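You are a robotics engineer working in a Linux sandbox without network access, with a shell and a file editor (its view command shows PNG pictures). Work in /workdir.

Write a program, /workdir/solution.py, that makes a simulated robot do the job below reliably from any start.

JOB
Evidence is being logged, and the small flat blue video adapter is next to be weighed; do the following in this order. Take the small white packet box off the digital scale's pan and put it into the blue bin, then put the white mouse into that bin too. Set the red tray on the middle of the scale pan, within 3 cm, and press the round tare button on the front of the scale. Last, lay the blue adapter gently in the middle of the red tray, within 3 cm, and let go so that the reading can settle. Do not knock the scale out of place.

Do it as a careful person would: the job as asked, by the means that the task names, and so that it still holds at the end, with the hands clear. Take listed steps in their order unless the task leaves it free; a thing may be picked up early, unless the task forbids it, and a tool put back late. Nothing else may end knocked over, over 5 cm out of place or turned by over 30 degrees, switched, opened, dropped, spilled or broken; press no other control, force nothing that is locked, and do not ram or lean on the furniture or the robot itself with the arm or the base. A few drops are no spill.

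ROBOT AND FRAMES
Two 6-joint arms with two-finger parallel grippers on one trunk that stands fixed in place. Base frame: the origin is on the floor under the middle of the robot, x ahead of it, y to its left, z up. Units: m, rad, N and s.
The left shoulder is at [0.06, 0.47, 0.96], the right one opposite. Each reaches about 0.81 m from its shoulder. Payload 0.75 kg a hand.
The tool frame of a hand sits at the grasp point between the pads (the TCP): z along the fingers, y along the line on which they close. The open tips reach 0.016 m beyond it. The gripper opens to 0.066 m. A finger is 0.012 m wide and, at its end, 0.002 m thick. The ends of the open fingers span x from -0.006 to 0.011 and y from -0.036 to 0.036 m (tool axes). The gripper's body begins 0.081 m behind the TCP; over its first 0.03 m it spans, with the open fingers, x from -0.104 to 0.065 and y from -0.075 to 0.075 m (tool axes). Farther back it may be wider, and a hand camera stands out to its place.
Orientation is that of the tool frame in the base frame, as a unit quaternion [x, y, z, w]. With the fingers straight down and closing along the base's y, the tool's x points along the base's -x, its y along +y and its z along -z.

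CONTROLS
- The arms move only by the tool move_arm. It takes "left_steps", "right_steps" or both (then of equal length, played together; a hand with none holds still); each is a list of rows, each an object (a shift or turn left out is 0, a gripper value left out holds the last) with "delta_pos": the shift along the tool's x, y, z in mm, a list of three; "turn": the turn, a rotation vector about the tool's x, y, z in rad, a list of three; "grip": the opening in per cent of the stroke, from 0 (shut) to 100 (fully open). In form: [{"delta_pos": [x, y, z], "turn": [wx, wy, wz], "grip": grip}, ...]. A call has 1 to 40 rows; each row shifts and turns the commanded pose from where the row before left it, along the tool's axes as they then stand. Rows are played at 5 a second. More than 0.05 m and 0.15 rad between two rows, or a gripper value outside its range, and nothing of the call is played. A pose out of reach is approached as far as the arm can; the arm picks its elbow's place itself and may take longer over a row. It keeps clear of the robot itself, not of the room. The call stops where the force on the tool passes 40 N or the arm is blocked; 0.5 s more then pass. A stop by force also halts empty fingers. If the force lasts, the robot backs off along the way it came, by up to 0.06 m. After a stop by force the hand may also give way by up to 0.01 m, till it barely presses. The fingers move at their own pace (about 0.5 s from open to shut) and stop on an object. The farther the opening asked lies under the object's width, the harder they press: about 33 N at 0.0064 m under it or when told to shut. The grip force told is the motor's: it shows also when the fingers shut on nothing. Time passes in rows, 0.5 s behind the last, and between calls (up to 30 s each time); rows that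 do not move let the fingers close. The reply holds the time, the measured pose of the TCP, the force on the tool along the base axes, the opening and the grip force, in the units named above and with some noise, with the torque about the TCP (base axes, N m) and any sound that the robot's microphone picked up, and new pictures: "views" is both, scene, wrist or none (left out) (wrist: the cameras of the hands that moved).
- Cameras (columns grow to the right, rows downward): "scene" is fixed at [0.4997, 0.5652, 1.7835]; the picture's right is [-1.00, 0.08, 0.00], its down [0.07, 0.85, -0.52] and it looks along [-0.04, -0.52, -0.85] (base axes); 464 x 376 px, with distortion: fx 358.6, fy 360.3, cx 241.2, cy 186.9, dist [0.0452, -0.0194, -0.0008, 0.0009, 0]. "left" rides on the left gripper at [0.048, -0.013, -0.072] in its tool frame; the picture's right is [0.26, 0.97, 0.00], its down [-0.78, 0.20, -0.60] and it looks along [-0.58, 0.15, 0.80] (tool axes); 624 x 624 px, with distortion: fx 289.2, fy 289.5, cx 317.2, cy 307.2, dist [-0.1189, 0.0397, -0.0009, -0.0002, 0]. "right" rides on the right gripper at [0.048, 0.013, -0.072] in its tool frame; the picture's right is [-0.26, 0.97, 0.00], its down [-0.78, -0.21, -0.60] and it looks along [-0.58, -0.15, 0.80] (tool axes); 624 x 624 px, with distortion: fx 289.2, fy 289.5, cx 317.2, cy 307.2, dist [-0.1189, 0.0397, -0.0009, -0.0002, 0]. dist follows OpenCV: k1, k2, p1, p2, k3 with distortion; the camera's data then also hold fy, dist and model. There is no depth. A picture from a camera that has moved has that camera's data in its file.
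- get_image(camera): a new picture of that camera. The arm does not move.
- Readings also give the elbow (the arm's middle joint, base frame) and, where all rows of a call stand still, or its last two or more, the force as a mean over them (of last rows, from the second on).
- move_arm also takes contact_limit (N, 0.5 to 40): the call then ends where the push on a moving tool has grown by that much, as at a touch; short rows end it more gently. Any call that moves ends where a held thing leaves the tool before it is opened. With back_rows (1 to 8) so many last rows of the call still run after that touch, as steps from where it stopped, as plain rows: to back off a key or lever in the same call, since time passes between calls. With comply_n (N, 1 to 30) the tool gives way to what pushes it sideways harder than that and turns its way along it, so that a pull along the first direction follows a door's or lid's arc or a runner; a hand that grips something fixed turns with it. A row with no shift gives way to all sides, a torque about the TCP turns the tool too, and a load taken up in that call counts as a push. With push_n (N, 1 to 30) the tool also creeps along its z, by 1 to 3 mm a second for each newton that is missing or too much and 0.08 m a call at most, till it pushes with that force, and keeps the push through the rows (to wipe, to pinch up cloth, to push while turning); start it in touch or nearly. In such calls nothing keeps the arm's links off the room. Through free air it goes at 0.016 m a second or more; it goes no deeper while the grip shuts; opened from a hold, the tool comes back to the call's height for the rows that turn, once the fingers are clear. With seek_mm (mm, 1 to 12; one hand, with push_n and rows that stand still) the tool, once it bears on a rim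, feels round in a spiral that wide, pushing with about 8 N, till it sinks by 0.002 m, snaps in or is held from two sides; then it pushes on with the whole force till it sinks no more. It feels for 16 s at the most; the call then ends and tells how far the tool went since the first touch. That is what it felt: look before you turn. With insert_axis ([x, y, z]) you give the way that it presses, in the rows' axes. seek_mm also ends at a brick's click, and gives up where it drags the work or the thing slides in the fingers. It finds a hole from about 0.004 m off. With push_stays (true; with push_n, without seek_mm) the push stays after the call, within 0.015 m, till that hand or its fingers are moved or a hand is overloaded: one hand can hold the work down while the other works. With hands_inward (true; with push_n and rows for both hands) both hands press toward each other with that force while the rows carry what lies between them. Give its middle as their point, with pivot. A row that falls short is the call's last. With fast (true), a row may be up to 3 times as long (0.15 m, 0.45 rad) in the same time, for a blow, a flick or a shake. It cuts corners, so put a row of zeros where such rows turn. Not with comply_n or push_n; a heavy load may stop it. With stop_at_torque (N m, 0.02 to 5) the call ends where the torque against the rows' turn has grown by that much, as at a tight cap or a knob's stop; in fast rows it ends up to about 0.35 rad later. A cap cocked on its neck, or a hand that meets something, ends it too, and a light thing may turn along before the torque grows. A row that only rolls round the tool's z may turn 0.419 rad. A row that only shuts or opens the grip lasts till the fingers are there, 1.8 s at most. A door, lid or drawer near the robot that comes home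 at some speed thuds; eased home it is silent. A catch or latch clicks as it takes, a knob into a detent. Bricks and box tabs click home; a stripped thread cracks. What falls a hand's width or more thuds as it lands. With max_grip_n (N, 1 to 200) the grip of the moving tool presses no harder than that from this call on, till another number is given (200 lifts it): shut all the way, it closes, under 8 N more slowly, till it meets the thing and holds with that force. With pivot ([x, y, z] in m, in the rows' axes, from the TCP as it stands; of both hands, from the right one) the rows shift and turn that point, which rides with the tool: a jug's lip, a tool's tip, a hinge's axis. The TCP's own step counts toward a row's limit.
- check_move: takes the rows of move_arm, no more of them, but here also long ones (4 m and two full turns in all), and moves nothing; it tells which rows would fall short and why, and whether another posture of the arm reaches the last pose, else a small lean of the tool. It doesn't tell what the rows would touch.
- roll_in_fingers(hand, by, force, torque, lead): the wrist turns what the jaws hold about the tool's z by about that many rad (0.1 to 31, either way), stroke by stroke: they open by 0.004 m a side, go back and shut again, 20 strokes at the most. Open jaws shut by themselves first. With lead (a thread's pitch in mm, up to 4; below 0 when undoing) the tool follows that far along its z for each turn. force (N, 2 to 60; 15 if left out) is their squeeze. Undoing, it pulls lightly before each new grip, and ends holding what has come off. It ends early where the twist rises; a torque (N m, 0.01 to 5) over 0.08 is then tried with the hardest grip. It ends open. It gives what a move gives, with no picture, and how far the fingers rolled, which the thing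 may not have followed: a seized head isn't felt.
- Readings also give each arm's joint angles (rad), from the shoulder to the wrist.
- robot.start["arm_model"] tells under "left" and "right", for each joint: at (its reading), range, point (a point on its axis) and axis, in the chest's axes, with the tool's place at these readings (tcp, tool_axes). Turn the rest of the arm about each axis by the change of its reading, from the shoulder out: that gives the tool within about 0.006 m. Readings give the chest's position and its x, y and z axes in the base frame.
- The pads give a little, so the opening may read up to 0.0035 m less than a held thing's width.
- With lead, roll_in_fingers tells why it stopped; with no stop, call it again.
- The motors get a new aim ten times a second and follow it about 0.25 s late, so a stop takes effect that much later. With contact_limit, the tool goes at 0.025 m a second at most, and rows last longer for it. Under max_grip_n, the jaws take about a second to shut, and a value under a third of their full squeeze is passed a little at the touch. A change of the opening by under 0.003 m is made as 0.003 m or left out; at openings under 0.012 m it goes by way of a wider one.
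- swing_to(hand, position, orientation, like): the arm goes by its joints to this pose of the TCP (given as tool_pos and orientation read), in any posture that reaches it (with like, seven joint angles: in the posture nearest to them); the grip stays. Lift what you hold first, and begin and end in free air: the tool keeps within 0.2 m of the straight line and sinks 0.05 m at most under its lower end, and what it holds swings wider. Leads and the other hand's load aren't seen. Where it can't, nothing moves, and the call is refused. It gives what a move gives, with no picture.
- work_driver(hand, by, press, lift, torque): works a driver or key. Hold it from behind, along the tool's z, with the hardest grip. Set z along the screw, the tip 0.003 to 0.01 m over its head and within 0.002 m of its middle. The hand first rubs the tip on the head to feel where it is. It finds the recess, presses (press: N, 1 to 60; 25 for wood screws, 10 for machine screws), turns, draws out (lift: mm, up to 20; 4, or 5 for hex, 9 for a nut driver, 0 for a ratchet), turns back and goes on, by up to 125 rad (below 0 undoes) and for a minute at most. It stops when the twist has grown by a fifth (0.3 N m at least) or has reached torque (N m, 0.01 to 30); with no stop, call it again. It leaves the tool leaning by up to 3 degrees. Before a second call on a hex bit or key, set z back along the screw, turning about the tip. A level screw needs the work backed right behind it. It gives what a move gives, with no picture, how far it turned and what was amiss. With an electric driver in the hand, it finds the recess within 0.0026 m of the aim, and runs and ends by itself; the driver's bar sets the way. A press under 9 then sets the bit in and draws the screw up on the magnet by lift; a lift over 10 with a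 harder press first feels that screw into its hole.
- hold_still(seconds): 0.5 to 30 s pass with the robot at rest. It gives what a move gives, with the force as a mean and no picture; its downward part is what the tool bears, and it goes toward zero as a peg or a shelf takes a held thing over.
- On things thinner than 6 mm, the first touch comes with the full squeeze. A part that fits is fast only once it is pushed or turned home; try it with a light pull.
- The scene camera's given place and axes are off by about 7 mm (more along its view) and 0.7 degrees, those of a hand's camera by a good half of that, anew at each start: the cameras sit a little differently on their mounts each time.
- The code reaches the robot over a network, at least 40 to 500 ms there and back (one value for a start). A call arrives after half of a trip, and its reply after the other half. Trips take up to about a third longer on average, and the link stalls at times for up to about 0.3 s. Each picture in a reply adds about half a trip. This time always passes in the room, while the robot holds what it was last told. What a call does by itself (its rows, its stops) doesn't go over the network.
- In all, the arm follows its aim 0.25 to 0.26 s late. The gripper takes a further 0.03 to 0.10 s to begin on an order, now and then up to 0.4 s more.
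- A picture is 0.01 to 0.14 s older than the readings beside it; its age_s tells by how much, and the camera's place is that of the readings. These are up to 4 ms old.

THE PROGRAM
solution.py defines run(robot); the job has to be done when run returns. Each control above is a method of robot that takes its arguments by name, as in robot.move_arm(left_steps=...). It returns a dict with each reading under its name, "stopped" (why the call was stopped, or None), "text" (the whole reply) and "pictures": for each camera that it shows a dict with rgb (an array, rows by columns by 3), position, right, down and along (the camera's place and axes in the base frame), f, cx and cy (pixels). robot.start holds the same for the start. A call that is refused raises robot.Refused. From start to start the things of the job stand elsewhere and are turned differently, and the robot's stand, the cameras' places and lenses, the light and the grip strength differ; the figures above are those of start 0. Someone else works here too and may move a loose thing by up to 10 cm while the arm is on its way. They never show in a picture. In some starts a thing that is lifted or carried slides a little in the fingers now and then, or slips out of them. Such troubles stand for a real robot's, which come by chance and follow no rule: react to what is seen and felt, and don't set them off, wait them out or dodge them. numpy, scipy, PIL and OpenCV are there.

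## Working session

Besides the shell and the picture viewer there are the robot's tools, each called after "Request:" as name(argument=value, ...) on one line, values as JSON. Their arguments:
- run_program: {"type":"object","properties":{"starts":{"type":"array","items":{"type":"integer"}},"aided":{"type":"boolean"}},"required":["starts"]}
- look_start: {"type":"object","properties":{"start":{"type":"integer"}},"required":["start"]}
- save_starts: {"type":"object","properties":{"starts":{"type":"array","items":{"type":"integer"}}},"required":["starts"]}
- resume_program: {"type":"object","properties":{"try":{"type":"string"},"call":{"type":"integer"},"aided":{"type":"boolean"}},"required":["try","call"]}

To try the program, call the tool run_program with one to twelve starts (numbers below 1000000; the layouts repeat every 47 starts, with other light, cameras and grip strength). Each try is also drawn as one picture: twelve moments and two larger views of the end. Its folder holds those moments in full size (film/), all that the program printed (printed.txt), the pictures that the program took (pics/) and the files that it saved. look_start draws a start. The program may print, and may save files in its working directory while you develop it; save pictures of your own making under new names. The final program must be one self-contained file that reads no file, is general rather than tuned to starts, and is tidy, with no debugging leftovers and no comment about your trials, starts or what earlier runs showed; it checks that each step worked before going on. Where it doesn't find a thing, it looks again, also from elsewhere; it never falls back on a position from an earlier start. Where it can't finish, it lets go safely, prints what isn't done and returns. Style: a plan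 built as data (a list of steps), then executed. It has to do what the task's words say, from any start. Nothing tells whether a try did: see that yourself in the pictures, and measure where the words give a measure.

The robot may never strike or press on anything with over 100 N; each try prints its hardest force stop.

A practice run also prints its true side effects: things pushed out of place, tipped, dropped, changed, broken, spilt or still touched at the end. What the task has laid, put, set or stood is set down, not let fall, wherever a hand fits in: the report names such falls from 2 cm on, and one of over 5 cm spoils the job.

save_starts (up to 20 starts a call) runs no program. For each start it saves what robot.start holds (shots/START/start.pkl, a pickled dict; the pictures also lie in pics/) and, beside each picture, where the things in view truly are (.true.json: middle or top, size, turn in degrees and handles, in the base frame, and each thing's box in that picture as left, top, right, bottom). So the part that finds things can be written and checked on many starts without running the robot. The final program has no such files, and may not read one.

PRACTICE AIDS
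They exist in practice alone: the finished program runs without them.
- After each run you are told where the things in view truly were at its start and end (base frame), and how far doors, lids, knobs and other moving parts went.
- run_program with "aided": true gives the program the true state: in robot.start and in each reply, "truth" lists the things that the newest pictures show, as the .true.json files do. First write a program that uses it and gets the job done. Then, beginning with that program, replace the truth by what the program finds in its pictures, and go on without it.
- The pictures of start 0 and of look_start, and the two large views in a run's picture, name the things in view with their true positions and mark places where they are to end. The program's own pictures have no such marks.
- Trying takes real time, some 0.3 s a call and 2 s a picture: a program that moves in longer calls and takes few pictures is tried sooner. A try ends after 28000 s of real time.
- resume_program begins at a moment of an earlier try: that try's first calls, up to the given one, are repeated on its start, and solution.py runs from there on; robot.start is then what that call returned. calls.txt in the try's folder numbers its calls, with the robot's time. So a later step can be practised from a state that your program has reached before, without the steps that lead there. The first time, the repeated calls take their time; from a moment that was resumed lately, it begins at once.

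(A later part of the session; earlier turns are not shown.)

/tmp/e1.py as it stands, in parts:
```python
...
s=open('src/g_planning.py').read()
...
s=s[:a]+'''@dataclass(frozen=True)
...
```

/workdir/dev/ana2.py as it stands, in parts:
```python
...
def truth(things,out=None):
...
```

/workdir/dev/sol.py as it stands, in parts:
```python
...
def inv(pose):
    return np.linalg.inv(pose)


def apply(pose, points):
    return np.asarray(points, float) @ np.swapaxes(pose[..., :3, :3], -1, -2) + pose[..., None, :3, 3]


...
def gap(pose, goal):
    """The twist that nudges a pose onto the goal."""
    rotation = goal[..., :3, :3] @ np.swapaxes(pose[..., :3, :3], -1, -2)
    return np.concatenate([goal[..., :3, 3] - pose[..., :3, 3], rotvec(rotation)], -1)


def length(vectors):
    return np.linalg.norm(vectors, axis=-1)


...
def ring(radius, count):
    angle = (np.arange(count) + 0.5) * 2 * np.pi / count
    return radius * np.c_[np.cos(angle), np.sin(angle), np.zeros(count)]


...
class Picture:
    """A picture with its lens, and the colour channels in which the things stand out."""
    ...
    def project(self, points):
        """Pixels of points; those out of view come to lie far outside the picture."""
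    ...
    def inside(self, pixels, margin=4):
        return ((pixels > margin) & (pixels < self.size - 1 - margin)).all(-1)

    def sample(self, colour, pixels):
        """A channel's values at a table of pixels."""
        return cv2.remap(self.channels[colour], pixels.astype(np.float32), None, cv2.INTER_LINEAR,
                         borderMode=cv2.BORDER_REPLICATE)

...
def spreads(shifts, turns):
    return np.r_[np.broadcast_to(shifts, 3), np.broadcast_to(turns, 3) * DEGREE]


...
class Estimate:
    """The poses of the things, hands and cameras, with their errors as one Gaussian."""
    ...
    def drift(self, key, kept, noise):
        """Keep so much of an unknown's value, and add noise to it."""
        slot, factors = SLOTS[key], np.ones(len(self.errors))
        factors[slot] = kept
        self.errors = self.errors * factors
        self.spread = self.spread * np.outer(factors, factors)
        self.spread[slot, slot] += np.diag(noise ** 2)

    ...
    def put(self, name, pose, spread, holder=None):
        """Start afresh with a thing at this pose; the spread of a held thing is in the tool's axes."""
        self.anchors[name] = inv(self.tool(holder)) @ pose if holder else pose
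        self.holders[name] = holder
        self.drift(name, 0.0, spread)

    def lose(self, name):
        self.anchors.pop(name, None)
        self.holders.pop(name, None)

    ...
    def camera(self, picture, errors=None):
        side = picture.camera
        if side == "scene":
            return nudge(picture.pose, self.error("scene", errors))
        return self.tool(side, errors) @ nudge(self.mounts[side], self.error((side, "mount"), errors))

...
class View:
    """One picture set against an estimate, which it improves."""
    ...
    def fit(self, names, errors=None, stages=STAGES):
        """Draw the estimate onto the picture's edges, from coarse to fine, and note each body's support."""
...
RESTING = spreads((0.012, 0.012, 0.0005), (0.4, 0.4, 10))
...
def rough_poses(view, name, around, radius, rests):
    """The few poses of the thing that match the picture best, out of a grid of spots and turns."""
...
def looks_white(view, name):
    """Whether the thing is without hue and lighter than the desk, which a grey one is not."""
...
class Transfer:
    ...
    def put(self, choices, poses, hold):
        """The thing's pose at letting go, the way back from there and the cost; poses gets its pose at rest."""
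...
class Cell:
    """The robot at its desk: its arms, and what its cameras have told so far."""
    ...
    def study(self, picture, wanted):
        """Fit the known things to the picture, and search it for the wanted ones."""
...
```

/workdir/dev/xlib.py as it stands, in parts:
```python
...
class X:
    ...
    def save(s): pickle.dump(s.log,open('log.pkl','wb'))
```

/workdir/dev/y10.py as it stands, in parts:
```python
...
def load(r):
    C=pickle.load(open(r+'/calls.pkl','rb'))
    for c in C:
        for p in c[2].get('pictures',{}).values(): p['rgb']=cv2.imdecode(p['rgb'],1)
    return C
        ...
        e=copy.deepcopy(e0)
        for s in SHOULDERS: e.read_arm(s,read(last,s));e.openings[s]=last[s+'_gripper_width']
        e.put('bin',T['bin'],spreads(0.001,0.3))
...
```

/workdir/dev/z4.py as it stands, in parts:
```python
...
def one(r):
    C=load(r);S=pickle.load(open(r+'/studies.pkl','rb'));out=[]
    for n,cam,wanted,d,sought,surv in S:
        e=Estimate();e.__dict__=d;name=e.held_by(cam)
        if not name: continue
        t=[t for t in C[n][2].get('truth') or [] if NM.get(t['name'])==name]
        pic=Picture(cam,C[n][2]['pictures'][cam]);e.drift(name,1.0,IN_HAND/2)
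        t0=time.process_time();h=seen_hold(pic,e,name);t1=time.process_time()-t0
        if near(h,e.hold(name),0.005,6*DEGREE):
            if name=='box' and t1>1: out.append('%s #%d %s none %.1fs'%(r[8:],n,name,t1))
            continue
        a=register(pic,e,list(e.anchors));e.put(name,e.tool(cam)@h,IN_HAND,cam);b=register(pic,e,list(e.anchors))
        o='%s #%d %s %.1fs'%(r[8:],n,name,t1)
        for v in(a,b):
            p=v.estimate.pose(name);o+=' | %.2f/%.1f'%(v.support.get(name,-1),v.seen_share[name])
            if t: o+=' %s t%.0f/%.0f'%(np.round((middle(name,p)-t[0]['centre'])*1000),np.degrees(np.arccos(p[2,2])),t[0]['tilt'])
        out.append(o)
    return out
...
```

Request:
run_program(starts=[125], aided=true)

```text
start 125: the program ran to its end; ended at 500 s after 119 calls; force stops 1, the hardest at 40 N; side effects: none; picture: runs/018_start125/film.png
truly, at the start (base frame, m): screen wipes box middle [0.51, 0.24, 1.0], turned 180.0 degrees; parts bin middle [0.604, -0.054, 0.885], turned 5.0 degrees; mouse middle [0.367, 0.065, 0.857], turned 144.0 degrees; reject tray middle [0.401, -0.104, 0.852], turned 180.0 degrees; parcel scale pan top [0.51, 0.31, 0.945], turned -90.0 degrees; parcel scale tare button middle [0.346, 0.25, 0.904], slid to -0.0 (shut 0.0, open 0.002); video adapter middle [0.534, 0.514, 0.848], turned -109.0 degrees; parcel scale middle [0.49, 0.31, 1.05], turned -90.0 degrees; tied power cable middle [0.64, -0.6, 1.199], turned -175.0 degrees; mouse middle [0.52, -0.4, 0.857], turned -95.0 degrees; desktop computer middle [0.675, -0.6, 1.015], turned -90.0 degrees
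truly, at the end (base frame, m): screen wipes box middle [0.576, -0.012, 0.899], turned 111.0 degrees; parts bin middle [0.604, -0.054, 0.885], turned 5.0 degrees; mouse middle [0.367, 0.065, 0.857], turned 144.0 degrees; reject tray middle [0.401, -0.104, 0.852], turned 180.0 degrees; parcel scale pan top [0.51, 0.31, 0.945], turned -90.0 degrees; video adapter middle [0.534, 0.514, 0.848], turned -109.0 degrees; parcel scale middle [0.49, 0.31, 1.05], turned -90.0 degrees; mouse middle [0.52, -0.4, 0.857], turned -95.0 degrees; tied power cable middle [0.64, -0.6, 1.199], turned -175.0 degrees; desktop computer middle [0.675, -0.6, 1.015], turned -90.0 degrees
truly, parts that move: parcel scale tare button slides from 0 (shut) to 2 (open) mm: -0 at the start, -0 to -0 on the way, -0 at the end
put the box into the bin: the box slipped out of the fingers
put the mouse into the bin: the mouse is not where it was
put the mouse into the bin: the mouse is not where it was
put the mouse into the bin: the right arm was stopped
put the mouse into the bin: the right arm was stopped
put the mouse into the bin: the mouse is not where it was
put the mouse into the bin: the right arm was stopped
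put the mouse into the bin: the right arm was stopped
not done: put the mouse into the bin; put the tray on the scale; press the tare button; put the adapter into the tray
```

```bash
cd /workdir; grep -v "^   #.* t[0-9]" runs/018_start125/dbg.txt | cut -c1-260 | head -90
```

```text
#0 look scene ['scale', 'box'] 2.2s | sca 0.99/0.9 (2 -4 -0 y1) | box 0.99/0.7 (3 -4 -0 y4)
#3 look scene [] 0.4s | sca 0.99/0.9 (1 -6 -0 y1) | box 1.00/0.7 (1 -6 -0 y4)
#4 look right ['bin', 'tray', 'mouse'] 8.7s | sca? 0.99/0.1 (1 -6 -0 y1) | tra 1.00/0.8 (23 -1 0 y-4) | 0 0.85/1.0 | 1 1.00/1.0
#5 look scene [] 0.4s | sca 0.99/0.9 (2 0 -0 y1) | box 1.00/0.7 (3 1 -0 y3) | tra 0.87/0.8 (6 -1 0 y-1)
#6 look left ['adapter'] 1.7s | sca 0.99/0.9 (3 1 0 y0) | ada 1.00/1.0 (1 2 -0 y2) | 0 0.98/1.0 | 1 0.85/1.0
#7 look scene [] 0.6s | sca 0.99/0.9 (3 1 -0 y0) | box 1.00/0.7 (3 1 -0 y3) | tra 0.86/0.8 (6 -1 0 y-0) | ada 1.00/1.0 (2 1 -0 y1)
#8 look scene ['bin'] 0.7s | sca 0.99/0.9 (3 1 -0 y0) | box 1.00/0.7 (3 1 -0 y3) | tra 0.86/0.8 (5 -1 0 y-0) | ada 1.00/1.0 (2 1 -0 y1)
#10 look left ['bin'] 2.3s | sca 0.99/0.5 (2 1 0 y0) | box 1.00/1.0 (2 1 0 y2) | tra? 0.99/0.1 (5 -1 0 y-0) | ada 1.00/1.0 (0 2 -0 y1) | bin 1.00/0.6 (6 -3 -0 y1) | 0 0.98/1.0 | 1 1.00/1.0
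#12 look left ['bin'] 0.7s | tra 0.99/0.5 (3 1 0 y0) | bin 0.97/0.8 (2 2 -0 y1) | 0 0.98/1.0 | 1 0.98/1.0
#13 look scene ['mouse'] 5.9s | sca 0.97/0.9 (1 2 -0 y0) | box 0.99/0.7 (0 2 -0 y2) | ada 1.00/1.0 (0 3 -0 y1) | bin? 0.49/0.7 (2 1 -0 y1)
#15 look left ['mouse'] 6.4s | sca 1.00/0.3 (1 2 -0 y0) | box 0.99/0.6 (1 3 -0 y1) | 0 1.00/1.0 | 1 0.98/1.0
#16 look scene ['mouse'] 6.0s | sca 0.99/0.8 (1 2 -0 y0) | box 1.00/0.7 (1 3 -0 y1) | tra 0.86/0.8 (2 0 0 y0) | ada 1.00/1.0 (1 3 -0 y1) | bin? 0.48/0.7 (2 1 -0 y0)
#18 look left ['mouse'] 7.2s | sca 0.98/0.5 (0 2 -0 y0) | box 0.99/0.6 (1 2 0 y1) | ada? 0.99/0.2 (-0 3 -0 y1) | bin 1.00/0.4 (3 2 -0 y0) | mou 0.98/0.7 (345 -489 1 y-66) | 0 0.99/1.0 | 1 1.00/1.0
#21 look right ['mouse'] 1.1s | mou 0.80/1.0 (348 -488 1 y-63) | 0 1.00/1.0 | 1 0.79/1.0
plan l:box>bin r:mouse>bin cost 12.2 tilt 44 target [ 0.587 -0.012  0.848] lean 2 19.7s
#24 look left ['box'] 1.4s | sca 0.99/0.5 (1 2 -0 y0) | box 1.00/0.7 (2 2 -0 y0) | bin 1.00/0.3 (5 2 -0 y-0) | 0! 0.08/1.0 | 1 1.00/1.0
#27 look left ['box'] 1.5s | sca 0.98/0.5 (1 2 -0 y0) | box 1.00/0.8 (2 2 0 y0) | bin 1.00/0.3 (5 2 -0 y-1) | 0! 0.23/1.0 | 1 1.00/1.0
   #30 grip 0 -> 49.1 force 11.8
#32 look left [] 0.9s | sca 0.97/0.4 (1 2 -0 y0) | box 1.00/0.8 (2 3 -0 y-0 t0/0) | bin 1.00/0.3 (5 2 -0 y-1) | 0? 0.07/0.5 | 1? 0.98/0.4
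plan l:box>bin r:mouse>bin cost 8.2 tilt 90 target [ 0.588 -0.013  0.845] lean 0 8.9s
   #33 STOP ['stopped in row 5 (left hand): the held thing left the tool; the commanded pose is now the measured one']
SETBACK the box slipped out of the fingers
#35 look left ['box'] 8.6s | sca 0.97/0.4 (1 2 -0 y0) | tra 1.00/1.0 (3 1 0 y0) | bin 1.00/0.7 (5 1 -0 y0) | box 1.00/1.0 (1 3 -0 y1) | 0 1.00/1.0 | 1 0.77/1.0
plan l:box>bin r:mouse>bin cost 14.4 tilt 57 target [ 0.575 -0.015  0.85 ] lean 3 21.5s
#37 look left ['box'] 1.5s | sca 0.99/0.4 (1 2 -0 y0) | bin 0.84/0.2 (5 2 -0 y0) | box 1.00/0.6 (1 2 -0 y1) | 0! 0.17/1.0 | 1 1.00/1.0
#40 look left ['box'] 1.4s | sca 0.96/0.4 (1 2 -0 y0) | bin 0.71/0.2 (5 2 -0 y0) | box 0.99/0.6 (1 2 -0 y1) | 0! 0.14/1.0 | 1 1.00/0.9
   #44 grip 0 -> 49.1 force 11.9
#46 look left [] 0.8s | sca? 0.98/0.2 (1 2 -0 y0) | bin 0.72/0.2 (6 2 -0 y0) | box 1.00/0.7 (2 3 1 y1 t1/0) | 0? 0.02/0.3 | 1? 0.89/0.2
plan l:box>bin r:mouse>bin cost 9.5 tilt 90 target [ 0.581 -0.011  0.849] lean 2 6.3s
#48 look left ['bin'] 0.5s | bin 0.85/0.2 (3 2 -0 y0) | box 1.00/0.7 (3 3 1 y1 t3/4) | 0? 0.92/0.3 | 1? 0.37/0.2
#49 look scene ['bin'] 0.9s | sca 0.99/1.0 (1 3 -0 y0) | ada 1.00/1.0 (0 3 -0 y1) | bin? 0.44/0.6 (2 2 -0 y0) | mou? 0.61/1.0 (348 -488 1 y-63) | box 0.99/0.4 (2 3 2 y1 t3/4)
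#53 look left ['bin'] 1.1s | bin 0.86/0.3 (2 2 -0 y-0) | box 1.00/0.6 (2 3 1 y0 t3/3) | 0? 1.00/0.3 | 1? 0.62/0.2
   #56 grip 62 -> 62.1 force 0.2
#58 look left ['box'] 0.6s | bin 0.95/0.5 (3 2 -0 y0) | mou 0.81/1.0 (346 -486 1 y-63) | box 1.00/0.3 (2 2 -0 y0) | 0 0.98/1.0 | 1 0.86/1.0
plan r:mouse>bin cost 8.1 tilt 29 target [ 0.645 -0.087  0.856] lean 13 6.3s
#63 look right ['mouse'] 4.8s | mou? 0.17/1.0 (346 -486 1 y-63) | 0 0.82/1.0 | 1 0.76/1.0
SETBACK the mouse is not where it was
#65 look right ['mouse'] 1.3s | bin? 0.94/0.1 (5 4 -0 y1) | mou 0.70/1.0 (349 -484 1 y-59) | 0 1.00/1.0 | 1 0.74/1.0
plan r:mouse>bin cost 10.0 tilt 36 target [ 0.648 -0.09   0.856] lean 8 6.2s
#67 look right ['mouse'] 5.2s | mou? 0.30/1.0 (349 -484 1 y-59) | 0 0.91/1.0 | 1? 0.62/1.0
SETBACK the mouse is not where it was
#69 look right ['mouse'] 0.9s | mou 0.83/1.0 (350 -485 1 y-61) | 0 1.00/1.0 | 1? 0.60/1.0
plan r:mouse>bin cost 9.2 tilt 24 target [ 0.632 -0.081  0.86 ] lean 11 6.2s
#71 look right ['mouse'] 4.7s | mou 0.67/1.0 (349 -479 1 y-60) | 0 0.82/1.0 | 1 0.73/1.0
#75 look right ['mouse'] 6.4s | mou 0.64/1.0 (349 -479 1 y-59) | 0 0.90/1.0 | 1 0.83/1.0
SETBACK the right arm was stopped
#79 look right ['mouse'] 2.1s | bin 1.00/0.3 (5 5 0 y1) | mou 0.68/1.0 (348 -478 1 y-59) | 0 1.00/1.0 | 1 0.83/1.0
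plan r:mouse>bin cost 9.8 tilt 25 target [ 0.628 -0.081  0.863] lean 12 9.8s
#81 look right ['mouse'] 6.7s | mou 0.65/1.0 (349 -479 1 y-59) | 0 0.88/1.0 | 1 0.62/1.0
#84 look right ['mouse'] 9.6s | mou? 0.39/1.0 (349 -479 1 y-59) | 0 0.92/1.0 | 1 0.78/1.0
SETBACK the right arm was stopped
#90 look right ['mouse'] 1.1s | bin 0.97/0.3 (5 6 0 y1) | mou 0.81/1.0 (350 -486 1 y-57) | 0 1.00/1.0 | 1 0.80/1.0
plan r:mouse>bin cost 10.2 tilt 29 target [ 0.648 -0.081  0.86 ] lean 16 8.5s
#93 look right ['mouse'] 8.1s | mou? 0.47/1.0 (350 -486 1 y-57) | 0 0.91/1.0 | 1 0.65/1.0
SETBACK the mouse is not where it was
#95 look right ['mouse'] 2.0s | bin? 1.00/0.1 (5 7 -0 y2) | mou 0.74/1.0 (353 -481 1 y-56) | 0 0.96/1.0 | 1 0.88/1.0
plan r:mouse>bin cost 12.1 tilt 23 target [ 0.628 -0.081  0.865] lean 12 7.5s
#97 look right ['mouse'] 5.7s | mou 0.73/1.0 (355 -477 1 y-56) | 0 0.91/1.0 | 1 0.85/1.0
#100 look right ['mouse'] 8.9s | mou? 0.51/1.0 (355 -477 1 y-56) | 0 0.92/1.0 | 1 0.92/1.0
SETBACK the right arm was stopped
#105 look right ['mouse'] 2.3s | bin 1.00/0.4 (6 6 -0 y2) | mou 0.71/1.0 (358 -482 1 y-55) | box 1.00/0.2 (2 6 -0 y0) | 0 0.96/1.0 | 1 0.78/1.0
plan r:mouse>bin cost 10.5 tilt 24 target [ 0.633 -0.078  0.863] lean 13 7.6s
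#107 look right ['mouse'] 4.6s | mou 0.65/1.0 (355 -478 1 y-56) | 0 0.89/1.0 | 1 0.77/1.0
#110 look right ['mouse'] 6.2s | mou 0.60/1.0 (356 -479 1 y-56) | 0 0.93/1.0 | 1 0.84/1.0
   #113 STOP ['stopped in row 34 (right hand): the force on the tool passed its limit at 40 N (the readings are from after the stop); the commanded pose is now the measured one']
SETBACK the right arm was stopped
#118 look right ['mouse'] 2.6s | bin 1.00/0.5 (3 5 0 y1) | mou 0.68/1.0 (357 -480 1 y-57) | box 1.00/0.4 (2 5 -0 y-2) | 0 0.83/1.0 | 1 0.67/1.0
```

```bash
cd /workdir/runs/018_start125 && python3 -c "
from PIL import Image
fs=['v004','v015','v018','v021','v013','v006']
im=Image.new('RGB',(1872,1248))
for i,f in enumerate(fs):
    a=Image.open(f+'.jpg')
    if a.size[0]<600: a=a.resize((624,506))
    im.paste(a,(624*(i%3),624*(i//3)))
im.save('/tmp/m125.png')"
```

```text
(no output)
```

View /tmp/m125.png

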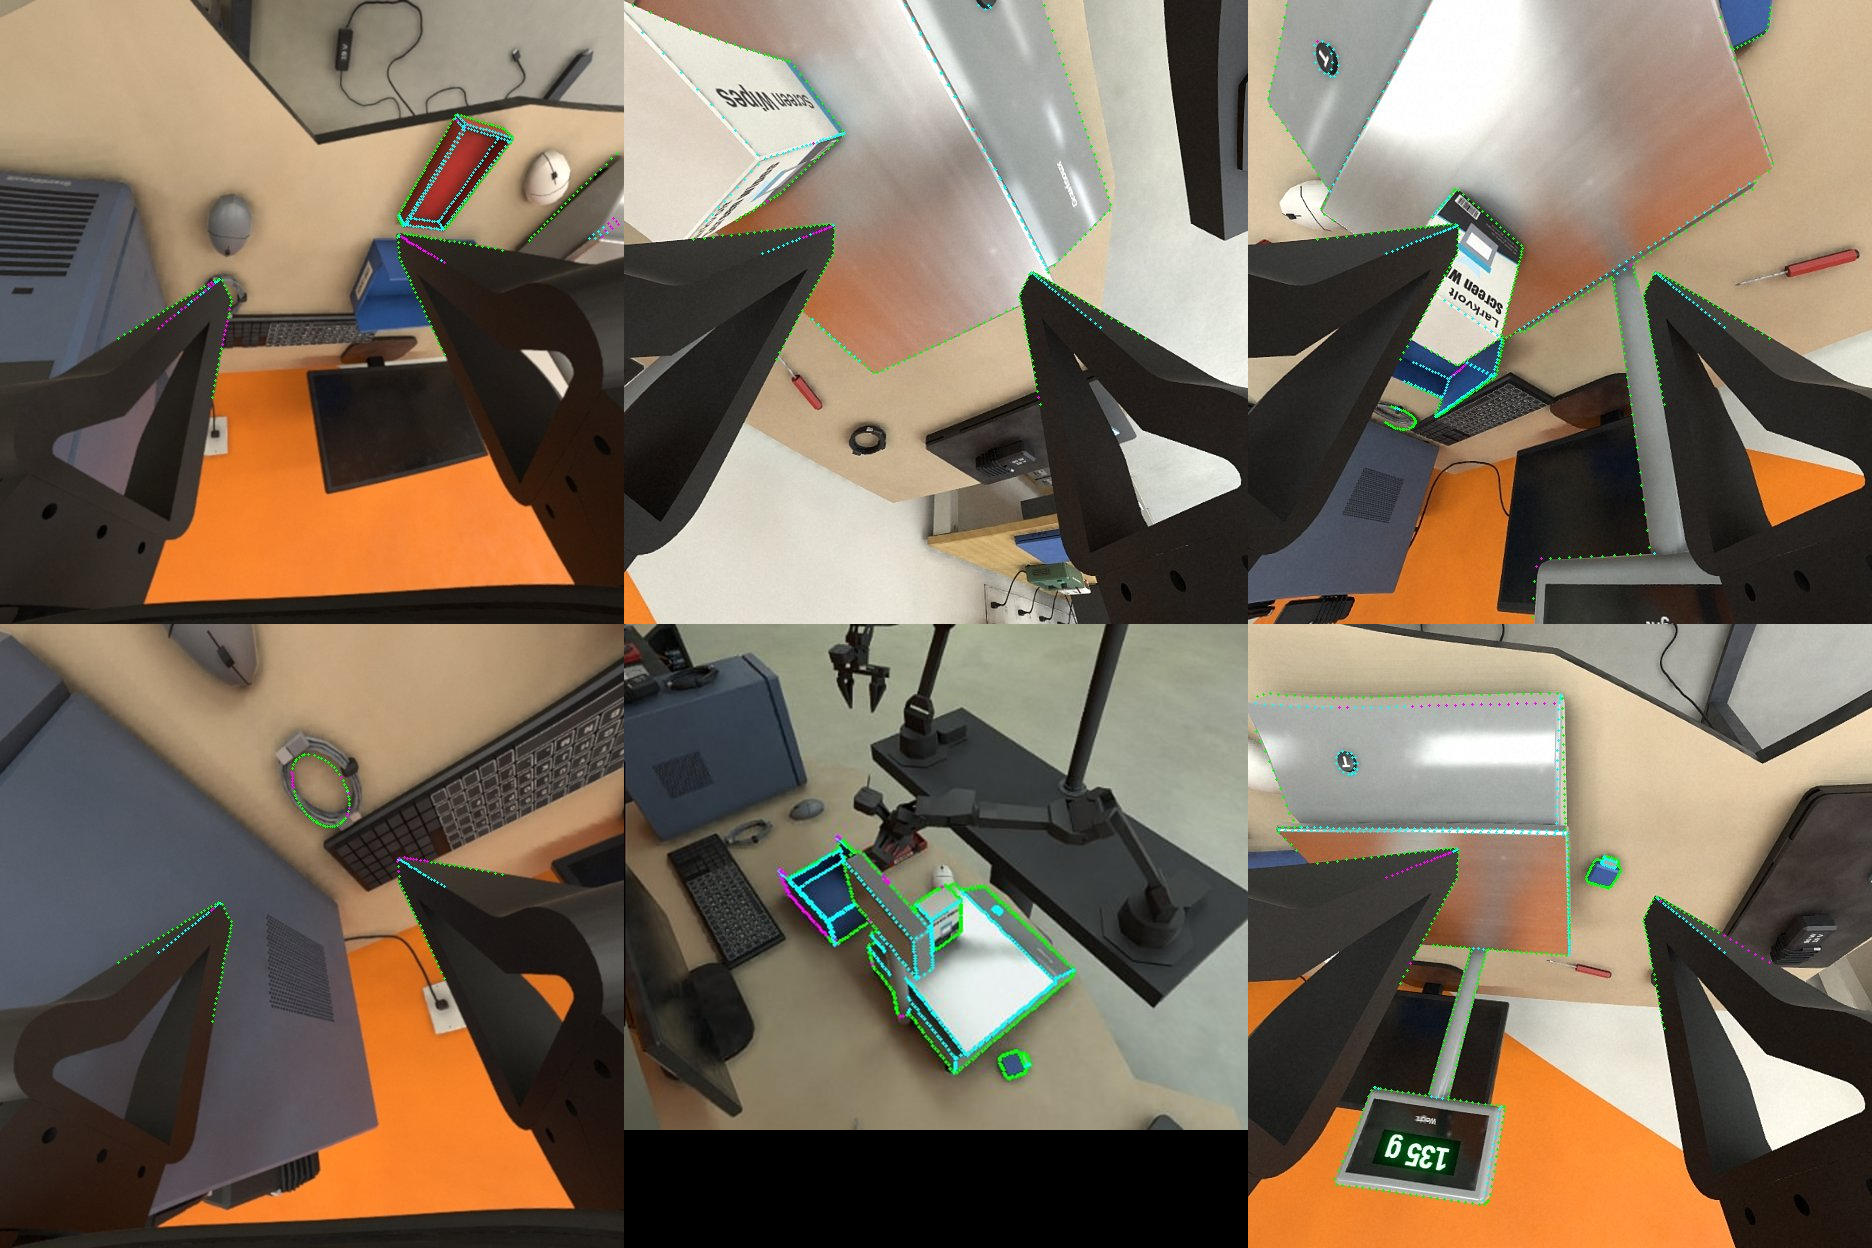

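```bash
cd /workdir/dev && cat > w1.py <<'E'
from y10 import *
import sys
r=sys.argv[1];C=load(r);S=pickle.load(open(r+'/studies.pkl','rb'))
T={}
for c in C: truth(c[2].get('truth') or [],T)
T0=truth(C[0][2]['truth'])
def stats(view,name='mouse'):
    edges=view.found_edges[name];pixels=edges.pixels[edges.outline];centre=pixels.mean(0)
    inner,outer=(np.log(view.picture.sample(None,(centre+(pixels-centre)*f)[None])[0]**2+0.01) for f in(0.55,1.5))
    (red,green,blue),around=np.percentile(inner,70,axis=0),np.median(outer[:,1])
    lt=green-2*np.log(np.percentile(view.picture.channels[None][...,1],75))
    return 'r-b %.2f g-ar %.2f light %.2f  outer r-b %.2f'%(red-blue,green-around,lt,np.median(outer[:,0]-outer[:,2]))
for i,(n,cam,wanted,est,sought,sv) in enumerate(S[:-1]):
    if 'mouse' not in wanted or n>int(sys.argv[2]): continue
    e=Estimate();e.__dict__.update(S[i+1][3]);
    for k in('joints','openings'): setattr(e,k,est[k])
    e.lose('mouse')
    pic=Picture(cam,C[n][2]['pictures'][cam]);v=View(pic,e)
    print('#',n,cam)
    for pose in rough_poses(v,'mouse',np.zeros(3),9,[np.eye(3)]):
        t=View(pic,e);t.estimate.put('mouse',pose,RESTING);t.fit(['mouse'])
        if 'mouse' in t.support: print('   ',t.estimate.pose('mouse')[:3,3],'sup %.2f share %.2f'%(t.support['mouse'],t.seen_share['mouse']),stats(t),looks_white(t,'mouse'))
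E
OMP_NUM_THREADS=1 python3 w1.py ../runs/018_start125 22
```

```text
# 4 right
    [0.4   0.077 0.84 ] sup 0.89 share 1.00 r-b 0.12 g-ar 0.50 light 0.49  outer r-b 0.42 True
    [0.401 0.078 0.84 ] sup 0.91 share 1.00 r-b 0.15 g-ar 0.45 light 0.45  outer r-b 0.41 True
    [0.409 0.078 0.84 ] sup 0.85 share 1.00 r-b 0.15 g-ar 0.43 light 0.43  outer r-b 0.42 True
    [0.414 0.079 0.84 ] sup 0.62 share 1.00 r-b 0.15 g-ar 0.43 light 0.41  outer r-b 0.41 True
    [0.401 0.088 0.84 ] sup 0.70 share 1.00 r-b 0.14 g-ar 0.55 light 0.45  outer r-b 0.40 True
    [ 0.823 -0.319  0.84 ] sup 0.84 share 1.00 r-b 0.15 g-ar 0.10 light -0.72  outer r-b 0.21 False
# 13 scene
    [ 0.851 -0.283  0.84 ] sup 0.93 share 1.00 r-b 0.01 g-ar 0.16 light -1.02  outer r-b 0.02 False
    [ 0.849 -0.286  0.84 ] sup 0.93 share 1.00 r-b 0.00 g-ar 0.16 light -1.02  outer r-b 0.02 False
    [ 0.849 -0.291  0.84 ] sup 0.91 share 1.00 r-b 0.02 g-ar 0.12 light -1.03  outer r-b 0.02 False
    [ 0.851 -0.292  0.84 ] sup 0.89 share 1.00 r-b 0.01 g-ar 0.07 light -1.04  outer r-b 0.02 False
    [ 0.803 -0.096  0.84 ] sup 0.94 share 1.00 r-b -0.01 g-ar 0.05 light -0.98  outer r-b 0.00 False
    [ 0.84  -0.072  0.84 ] sup 0.93 share 1.00 r-b -0.00 g-ar 0.22 light -1.00  outer r-b 0.09 False
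# 15 left
    [0.513 0.222 0.945] sup 1.00 share 0.21 r-b 0.06 g-ar 0.57 light 0.10  outer r-b 0.38 True
    [0.433 0.262 0.945] sup 0.33 share 0.95 r-b 0.06 g-ar 0.23 light -0.01  outer r-b 0.07 True
    [0.435 0.263 0.945] sup 0.34 share 1.00 r-b 0.07 g-ar 0.22 light -0.02  outer r-b 0.09 True
    [0.757 0.44  0.84 ] sup 0.13 share 0.53 r-b 0.35 g-ar 0.14 light -0.23  outer r-b 0.35 False
    [0.534 0.698 0.84 ] sup 0.41 share 0.77 r-b 0.30 g-ar 0.05 light -0.14  outer r-b 0.31 False
    [0.77  0.454 0.84 ] sup 0.25 share 0.71 r-b 0.35 g-ar 0.07 light -0.22  outer r-b 0.37 False
# 16 scene
    [ 0.847 -0.081  0.84 ] sup 0.88 share 1.00 r-b -0.02 g-ar 0.25 light -0.98  outer r-b 0.00 False
    [ 0.817 -0.075  0.84 ] sup 0.90 share 1.00 r-b -0.03 g-ar 0.09 light -0.98  outer r-b 0.02 False
    [ 0.717 -0.438  0.84 ] sup 0.76 share 1.00 r-b 0.23 g-ar 0.38 light -0.45  outer r-b 0.18 True
    [ 0.8   -0.093  0.84 ] sup 0.95 share 1.00 r-b -0.01 g-ar 0.01 light -0.98  outer r-b -0.00 False
    [ 0.803 -0.098  0.84 ] sup 0.93 share 1.00 r-b -0.01 g-ar 0.03 light -0.97  outer r-b -0.00 False
    [ 0.816 -0.084  0.84 ] sup 0.93 share 1.00 r-b -0.01 g-ar 0.04 light -0.94  outer r-b 0.00 False
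# 18 left
    [ 0.693 -0.277  0.84 ] sup 0.61 share 0.98 r-b 0.34 g-ar 0.84 light -0.08  outer r-b -0.42 False
    [ 0.716 -0.447  0.84 ] sup 0.98 share 0.65 r-b 0.08 g-ar 0.47 light -0.45  outer r-b 0.25 True
    [ 0.715 -0.447  0.84 ] sup 0.95 share 0.70 r-b 0.05 g-ar 0.26 light -0.47  outer r-b 0.28 True
    [ 0.717 -0.447  0.84 ] sup 0.98 share 0.70 r-b 0.17 g-ar 0.50 light -0.43  outer r-b 0.27 True
    [ 0.719 -0.447  0.84 ] sup 0.99 share 0.71 r-b 0.17 g-ar 0.52 light -0.42  outer r-b 0.26 True
    [ 0.704 -0.269  0.84 ] sup 0.44 share 0.68 r-b 0.34 g-ar 0.58 light -0.08  outer r-b 0.18 False
# 21 right
    [ 0.843 -0.261  0.84 ] sup 0.73 share 1.00 r-b 0.15 g-ar 0.29 light -0.44  outer r-b 0.17 True
    [ 0.842 -0.262  0.84 ] sup 0.74 share 1.00 r-b 0.14 g-ar 0.30 light -0.45  outer r-b 0.17 True
    [ 0.846 -0.275  0.84 ] sup 0.62 share 1.00 r-b 0.14 g-ar 0.33 light -0.50  outer r-b 0.18 True
    [ 0.845 -0.268  0.84 ] sup 0.76 share 1.00 r-b 0.16 g-ar 0.39 light -0.46  outer r-b 0.18 True
    [ 0.839 -0.258  0.84 ] sup 0.67 share 1.00 r-b 0.16 g-ar 0.32 light -0.51  outer r-b 0.18 True
    [ 0.846 -0.284  0.84 ] sup 0.73 share 1.00 r-b 0.15 g-ar 0.10 light -0.46  outer r-b 0.31 False
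```

```bash
cd /workdir/dev && ls ../runs/*/studies.pkl | sed 's/.*runs.//;s/_start.*//' | sort | uniq -c; ls ../runs/*/calls.pkl | sed 's/.*runs.//;s/_start.*//' | sort | uniq -c; cat > w2.py <<'E'
from y10 import *
import sys
r=sys.argv[1];C=load(r);S=pickle.load(open(r+'/studies.pkl','rb'))
n,cam,wanted,est,sought,sv=[s for s in S if s[0]==int(sys.argv[2])][0]
cell=Cell.__new__(Cell);cell.estimate=Estimate();cell.estimate.__dict__.update(est);cell.sought=sought;cell.surveyed=sv;cell.uncalibrated={cam}
old=sol.search
def search(view,name,around,radius,rests):
    print(name,'cam',gap(view.picture.pose,view.estimate.camera(view.picture))*[1000,1000,1000,57,57,57],view.support)
    for pose in rough_poses(view,name,around,radius,rests):
        t=View(view.picture,view.estimate);t.estimate.put(name,pose,RESTING);t.fit([name])
        if name in t.support: print('   ',pose[:3,3],t.estimate.pose(name)[:3,3],'sup %.2f share %.2f'%(t.support[name],t.seen_share[name]),looks_white(t,name))
    return old(view,name,around,radius,rests)
sol.search=search
print(cell.study(Picture(cam,C[n][2]['pictures'][cam]),wanted))
E
OMP_NUM_THREADS=1 python3 w2.py ../runs/018_start125 4
```

```text
     12 014
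     12 015
     12 016
      1 018
      1 006
      2 009
      6 010
      1 011
      4 012
     12 013
     12 014
     12 015
     12 016
      1 018
bin cam [-4.17   1.169  4.536  0.565  0.154  0.013] {'first finger': np.float64(0.8542526943672305), 'second finger': np.float64(1.0)}
    [ 0.612 -0.107  0.84 ] [ 0.61  -0.107  0.84 ] sup 0.62 share 0.50 False
    [ 0.59  -0.119  0.84 ] [ 0.597 -0.112  0.84 ] sup 0.45 share 0.54 False
    [ 0.59  -0.119  0.84 ] [ 0.592 -0.119  0.84 ] sup 0.41 share 0.56 False
    [ 0.615 -0.153  0.84 ] [ 0.611 -0.155  0.84 ] sup 0.46 share 0.57 False
    [ 0.636 -0.077  0.84 ] [ 0.64  -0.074  0.84 ] sup 0.27 share 0.42 False
    [ 0.55  -0.153  0.84 ] [ 0.559 -0.152  0.84 ] sup 0.33 share 0.71 False
tray cam [-4.17   1.169  4.536  0.565  0.154  0.013] {'first finger': np.float64(0.8542526943672305), 'second finger': np.float64(1.0)}
    [ 0.403 -0.154  0.84 ] [ 0.417 -0.128  0.84 ] sup 0.99 share 0.82 False
    [ 0.458 -0.148  0.84 ] [ 0.469 -0.129  0.84 ] sup 0.37 share 0.67 False
    [ 0.41  -0.141  0.84 ] [ 0.42  -0.123  0.84 ] sup 0.99 share 0.83 False
    [ 0.353 -0.156  0.84 ] [ 0.361 -0.15   0.84 ] sup 0.05 share 1.00 False
    [ 0.46  -0.166  0.84 ] [ 0.463 -0.157  0.84 ] sup 0.01 share 0.78 False
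    [ 0.371 -0.191  0.84 ] [ 0.373 -0.188  0.84 ] sup 0.18 share 1.00 False
mouse cam [-4.17   1.169  4.536  0.565  0.154  0.013] {'first finger': np.float64(0.8542526943672305), 'second finger': np.float64(1.0)}
    [0.378 0.006 0.84 ] [0.38 0.01 0.84] sup 0.66 share 1.00 True
    [0.385 0.007 0.84 ] [0.386 0.011 0.84 ] sup 0.60 share 1.00 True
    [ 0.795 -0.319  0.84 ] [ 0.799 -0.317  0.84 ] sup 0.89 share 1.00 False
    [ 0.833 -0.198  0.84 ] [ 0.832 -0.198  0.84 ] sup 0.84 share 1.00 False
    [ 0.795 -0.308  0.84 ] [ 0.79  -0.309  0.84 ] sup 0.81 share 1.00 False
    [0.373 0.007 0.84 ] [0.374 0.01  0.84 ] sup 0.64 share 1.00 True
{'first finger': True, 'second finger': True, 'tray': True}
```

```bash
cd /workdir/dev && cat > w3.py <<'E'
from y10 import *
import sys
from multiprocessing import Pool
def feats(t):
    pic=t.picture;edges=t.found_edges['mouse'];pixels=edges.pixels[edges.outline];centre=pixels.mean(0)
    L=lambda px:np.log(pic.sample(None,px[None])[0]**2+0.01)
    out={f:L(centre+(pixels-centre)*f) for f in(0.3,0.55,0.75,1.25,1.5)}
    pose=t.estimate.pose('mouse');cam=t.estimate.camera(pic)
    for rad in(0.08,0.11,0.15):
        px=pic.project(apply(inv(cam),pose[:3,3]+ring(rad,32)));px=px[pic.inside(px)]
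        out['r%g'%rad]=L(px) if len(px) else np.zeros((0,3))
    out.update(ref=2*np.log(np.percentile(pic.channels[None].reshape(-1,3),75,axis=0)),sup=t.support['mouse'],share=t.seen_share['mouse'],pos=pose[:3,3],dist=length(cam[:3,3]-pose[:3,3]),cam=pic.camera,white=looks_white(t,'mouse'),size=length(pixels.std(0)))
    return out
def one(r):
    C=load(r);S=pickle.load(open(r+'/studies.pkl','rb'));T={};TT=[];res=[];nf=0
    for c in C: truth(c[2].get('truth') or [],T);TT.append(dict(T))
    for i,(n,cam,wanted,est,sought,sv) in enumerate(S[:-1]):
        e=Estimate();e.__dict__.update(copy.deepcopy(S[i+1][3]))
        for k in('joints','openings'): setattr(e,k,est[k])
        if any(e.holders.values()) or any(est['holders'].values()) or 'mouse' not in TT[n]: continue
        pic=Picture(cam,C[n][2]['pictures'][cam]);tm=TT[n]['mouse']
        if 'mouse' in e.anchors and length(e.pose('mouse')[:3,3]-tm[:3,3])<0.035:
            t=View(pic,e);t.estimate.drift('mouse',1.0,spreads((0.002,0.002,0),(0,0,2)));t.fit(['mouse'])
            if 'mouse' in t.support and t.seen_share['mouse']>0.3: res.append(dict(feats(t),true=True,run=r[8:],n=n,wanted='mouse' in wanted))
        if (n>=3 and n<24 and cam!='scene' or i==2 or i%9==0) and nf<9:
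            nf+=1;e.lose('mouse');v=View(pic,e)
            old=sol.likely_spots
            def ls(*a):
                s,c,z,k=old(*a);keep=length((s-tm[:3,3])[:,:2])>0.07
                return s[keep],c[keep],z,k
            sol.likely_spots=ls
            try: P=rough_poses(v,'mouse',np.zeros(3),9,[np.eye(3)])
            finally: sol.likely_spots=old
            for pose in P:
                t=View(pic,e);t.estimate.put('mouse',pose,RESTING);t.fit(['mouse'])
                if t.support.get('mouse',0)>0.6 and t.seen_share['mouse']>0.3 and length((t.estimate.pose('mouse')-tm)[:2,3])>0.06: res.append(dict(feats(t),true=False,run=r[8:],n=n,wanted=True))
    return res
runs=[os.path.dirname(p) for p in sorted(glob.glob('../runs/*/studies.pkl'))] if (os:=__import__('os')) else 0
with Pool(2) as p: res=sum(p.map(one,runs,1),[])
pickle.dump(res,open('white.pkl','wb'));print(len(res),sum(x['true'] for x in res))
E
OMP_NUM_THREADS=1 python3 w3.py
```

```text
1310 240
```

```bash
cd /workdir/dev && cat > w4.py <<'E'
import pickle,numpy as np
np.set_printoptions(precision=2,suppress=True,linewidth=200)
R=pickle.load(open('white.pkl','rb'))
def F(x):
    inn=np.percentile(x[0.55],70,axis=0);lo=np.percentile(np.vstack([x[0.3],x[0.55]]),35,axis=0)
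    desk=np.vstack([x['r0.08'],x['r0.11'],x['r0.15']])
    d=np.percentile(desk,70,axis=0) if len(desk) else np.zeros(3)
    return dict(sup=x['sup'],rb=inn[0]-inn[2],gar=inn[1]-np.median(x[1.5][:,1]),light=inn[1]-x['ref'][1],lightb=inn[2]-x['ref'][2],bdesk=inn[2]-d[2],gdesk=inn[1]-d[1],hue=(inn[0]-inn[2])-(d[0]-d[2]),lob=lo[2]-d[2],blue=inn[2],dist=x['dist'])
for x in R:
    x['f']=F(x);x['lvl']='desk' if x['pos'][2]<0.843 else 'bin' if x['pos'][2]<0.9 else 'pan';x['sc']=x['cam']=='scene'
if __name__=='__main__':
  for lvl in('desk','bin','pan'):
   for sc in(0,1):
    for tr in(1,0):
        X=[x for x in R if x['lvl']==lvl and x['sc']==sc and x['true']==tr and (tr or x['white'])]
        if not X: continue
        print(lvl,'scene' if sc else 'hand','TRUE' if tr else 'false&white',len(X),'white',sum(x['white'] for x in X),'clear',sum(x['white'] and x['sup']>0.78 for x in X))
        for k in X[0]['f']: print('    %7s'%k,np.percentile([x['f'][k] for x in X],[0,5,25,50,75,95,100]))
E
python3 w4.py
```

```text
desk hand TRUE 132 white 131 clear 131
        sup [0.84 0.89 0.96 0.98 1.   1.   1.  ]
         rb [-0.01  0.01  0.06  0.09  0.13  0.2   0.23]
        gar [0.08 0.26 0.34 0.4  0.46 0.59 0.65]
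      light [0.08 0.21 0.35 0.42 0.48 0.56 0.62]
     lightb [0.21 0.32 0.47 0.54 0.63 0.69 0.75]
      bdesk [-0.03  0.2   0.39  0.46  0.55  0.68  0.83]
      gdesk [-0.01  0.13  0.25  0.32  0.39  0.51  0.65]
        hue [-0.35 -0.3  -0.26 -0.24 -0.21 -0.1   0.03]
        lob [-0.09  0.03  0.27  0.35  0.42  0.51  0.68]
       blue [-0.86 -0.5  -0.36 -0.23 -0.17 -0.02  0.  ]
       dist [0.15 0.16 0.17 0.36 0.42 0.48 0.56]
desk hand false&white 170 white 170 clear 80
        sup [0.6  0.63 0.69 0.77 0.84 1.   1.  ]
         rb [-0.2  -0.18  0.06  0.11  0.19  0.29  0.3 ]
        gar [0.1  0.13 0.31 0.5  0.76 0.94 0.99]
      light [-0.6  -0.59 -0.52 -0.19  0.17  0.47  0.56]
     lightb [-0.46 -0.42 -0.35 -0.15  0.27  0.61  0.9 ]
      bdesk [-0.56 -0.36 -0.28 -0.09  0.11  0.47  0.61]
      gdesk [-0.62 -0.5  -0.29 -0.06  0.16  0.51  0.77]
        hue [-0.4  -0.32 -0.22 -0.09  0.05  0.44  0.77]
        lob [-0.7  -0.51 -0.38 -0.25 -0.03  0.34  0.55]
       blue [-1.61 -1.43 -1.26 -0.96 -0.57 -0.18  0.  ]
       dist [0.34 0.37 0.49 0.6  0.82 1.11 1.13]
desk scene TRUE 56 white 56 clear 56
        sup [0.86 0.87 0.93 0.97 0.99 1.   1.  ]
         rb [-0.04  0.01  0.05  0.1   0.12  0.16  0.17]
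        gar [0.22 0.25 0.34 0.38 0.43 0.5  0.53]
      light [0.05 0.13 0.26 0.34 0.48 0.53 0.57]
     lightb [0.05 0.15 0.3  0.44 0.61 0.68 0.73]
      bdesk [0.22 0.24 0.37 0.43 0.49 0.63 0.66]
      gdesk [0.1  0.12 0.24 0.3  0.36 0.48 0.51]
        hue [-0.27 -0.26 -0.23 -0.22 -0.19 -0.14 -0.12]
        lob [-0.    0.11  0.22  0.3   0.38  0.54  0.55]
       blue [-0.63 -0.51 -0.38 -0.23 -0.18 -0.09 -0.07]
       dist [0.98 1.02 1.08 1.33 1.38 1.91 1.92]
desk scene false&white 50 white 50 clear 44
        sup [0.74 0.75 0.84 0.93 0.98 1.   1.  ]
         rb [-0.19 -0.19 -0.16  0.04  0.15  0.24  0.29]
        gar [0.12 0.29 0.52 0.65 0.82 0.9  0.93]
      light [-0.51 -0.28 -0.09  0.1   0.29  0.31  0.35]
     lightb [-0.4  -0.14  0.01  0.24  0.41  0.54  0.55]
      bdesk [-0.28 -0.05  0.13  0.31  0.35  0.44  0.58]
      gdesk [-0.38 -0.09  0.13  0.19  0.28  0.42  0.45]
        hue [-0.42 -0.4  -0.36 -0.17 -0.05  0.35  0.38]
        lob [-0.41 -0.14  0.03  0.24  0.29  0.41  0.53]
       blue [-1.31 -0.85 -0.65 -0.44 -0.33 -0.19 -0.15]
       dist [1.02 1.28 1.54 1.59 1.65 1.75 1.82]
bin hand TRUE 52 white 52 clear 52
        sup [0.91 0.92 0.98 1.   1.   1.   1.  ]
         rb [-0.07 -0.01  0.08  0.1   0.12  0.18  0.25]
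        gar [0.82 1.1  1.32 1.4  1.52 1.64 1.66]
      light [-0.21  0.05  0.19  0.27  0.39  0.57  0.72]
     lightb [-0.07  0.16  0.31  0.39  0.48  0.68  0.73]
      bdesk [0.15 0.28 0.49 0.56 0.66 0.73 0.8 ]
      gdesk [0.21 0.26 0.54 0.81 0.95 1.13 1.23]
        hue [-0.46 -0.39 -0.11  0.36  0.61  0.92  0.97]
        lob [0.04 0.17 0.38 0.47 0.55 0.65 0.71]
       blue [-0.81 -0.71 -0.59 -0.47 -0.4  -0.3  -0.23]
       dist [0.2  0.2  0.21 0.22 0.44 0.6  0.63]
bin hand false&white 1 white 1 clear 0
        sup [0.66 0.66 0.66 0.66 0.66 0.66 0.66]
         rb [-0.09 -0.09 -0.09 -0.09 -0.09 -0.09 -0.09]
        gar [0.1 0.1 0.1 0.1 0.1 0.1 0.1]
      light [-0.46 -0.46 -0.46 -0.46 -0.46 -0.46 -0.46]
     lightb [-0.19 -0.19 -0.19 -0.19 -0.19 -0.19 -0.19]
      bdesk [-0.06 -0.06 -0.06 -0.06 -0.06 -0.06 -0.06]
      gdesk [-0.3 -0.3 -0.3 -0.3 -0.3 -0.3 -0.3]
        hue [-0.41 -0.41 -0.41 -0.41 -0.41 -0.41 -0.41]
        lob [-0.22 -0.22 -0.22 -0.22 -0.22 -0.22 -0.22]
       blue [-0.94 -0.94 -0.94 -0.94 -0.94 -0.94 -0.94]
       dist [0.44 0.44 0.44 0.44 0.44 0.44 0.44]
pan hand false&white 24 white 24 clear 3
        sup [0.6  0.6  0.66 0.69 0.73 0.95 0.98]
         rb [-0.01  0.02  0.19  0.3   0.34  0.36  0.41]
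        gar [0.16 0.19 0.32 0.41 0.44 0.86 0.92]
      light [-0.28 -0.26 -0.09  0.07  0.13  0.46  0.49]
     lightb [-0.17 -0.1  -0.04  0.09  0.19  0.59  0.62]
      bdesk [-0.28 -0.16  0.2   0.22  0.32  0.79  0.81]
      gdesk [-0.15 -0.01  0.22  0.32  0.45  0.8   0.95]
        hue [-0.19 -0.16 -0.05  0.08  0.17  0.42  0.46]
        lob [-0.82 -0.26  0.09  0.17  0.19  0.7   0.8 ]
       blue [-1.06 -1.06 -0.83 -0.67 -0.51 -0.09  0.01]
       dist [0.2  0.2  0.22 0.26 0.5  0.62 0.64]
pan scene false&white 34 white 34 clear 26
        sup [0.63 0.64 1.   1.   1.   1.   1.  ]
         rb [-0.1  -0.07 -0.    0.04  0.18  0.22  0.23]
        gar [0.18 0.32 0.6  0.74 1.01 1.43 1.45]
      light [-0.05  0.03  0.31  0.36  0.4   0.59  0.64]
     lightb [-0.01  0.12  0.39  0.5   0.6   0.75  0.88]
      bdesk [-0.2   0.14  0.46  0.6   0.63  0.73  0.84]
      gdesk [-0.15  0.13  0.42  0.52  0.55  0.63  0.66]
        hue [-0.31 -0.31 -0.25 -0.19 -0.14 -0.02  0.13]
        lob [-0.24  0.07  0.35  0.55  0.62  0.72  0.83]
       blue [-0.64 -0.59 -0.44 -0.23 -0.09  0.01  0.01]
       dist [1.   1.01 1.16 1.19 1.23 1.86 1.86]
```

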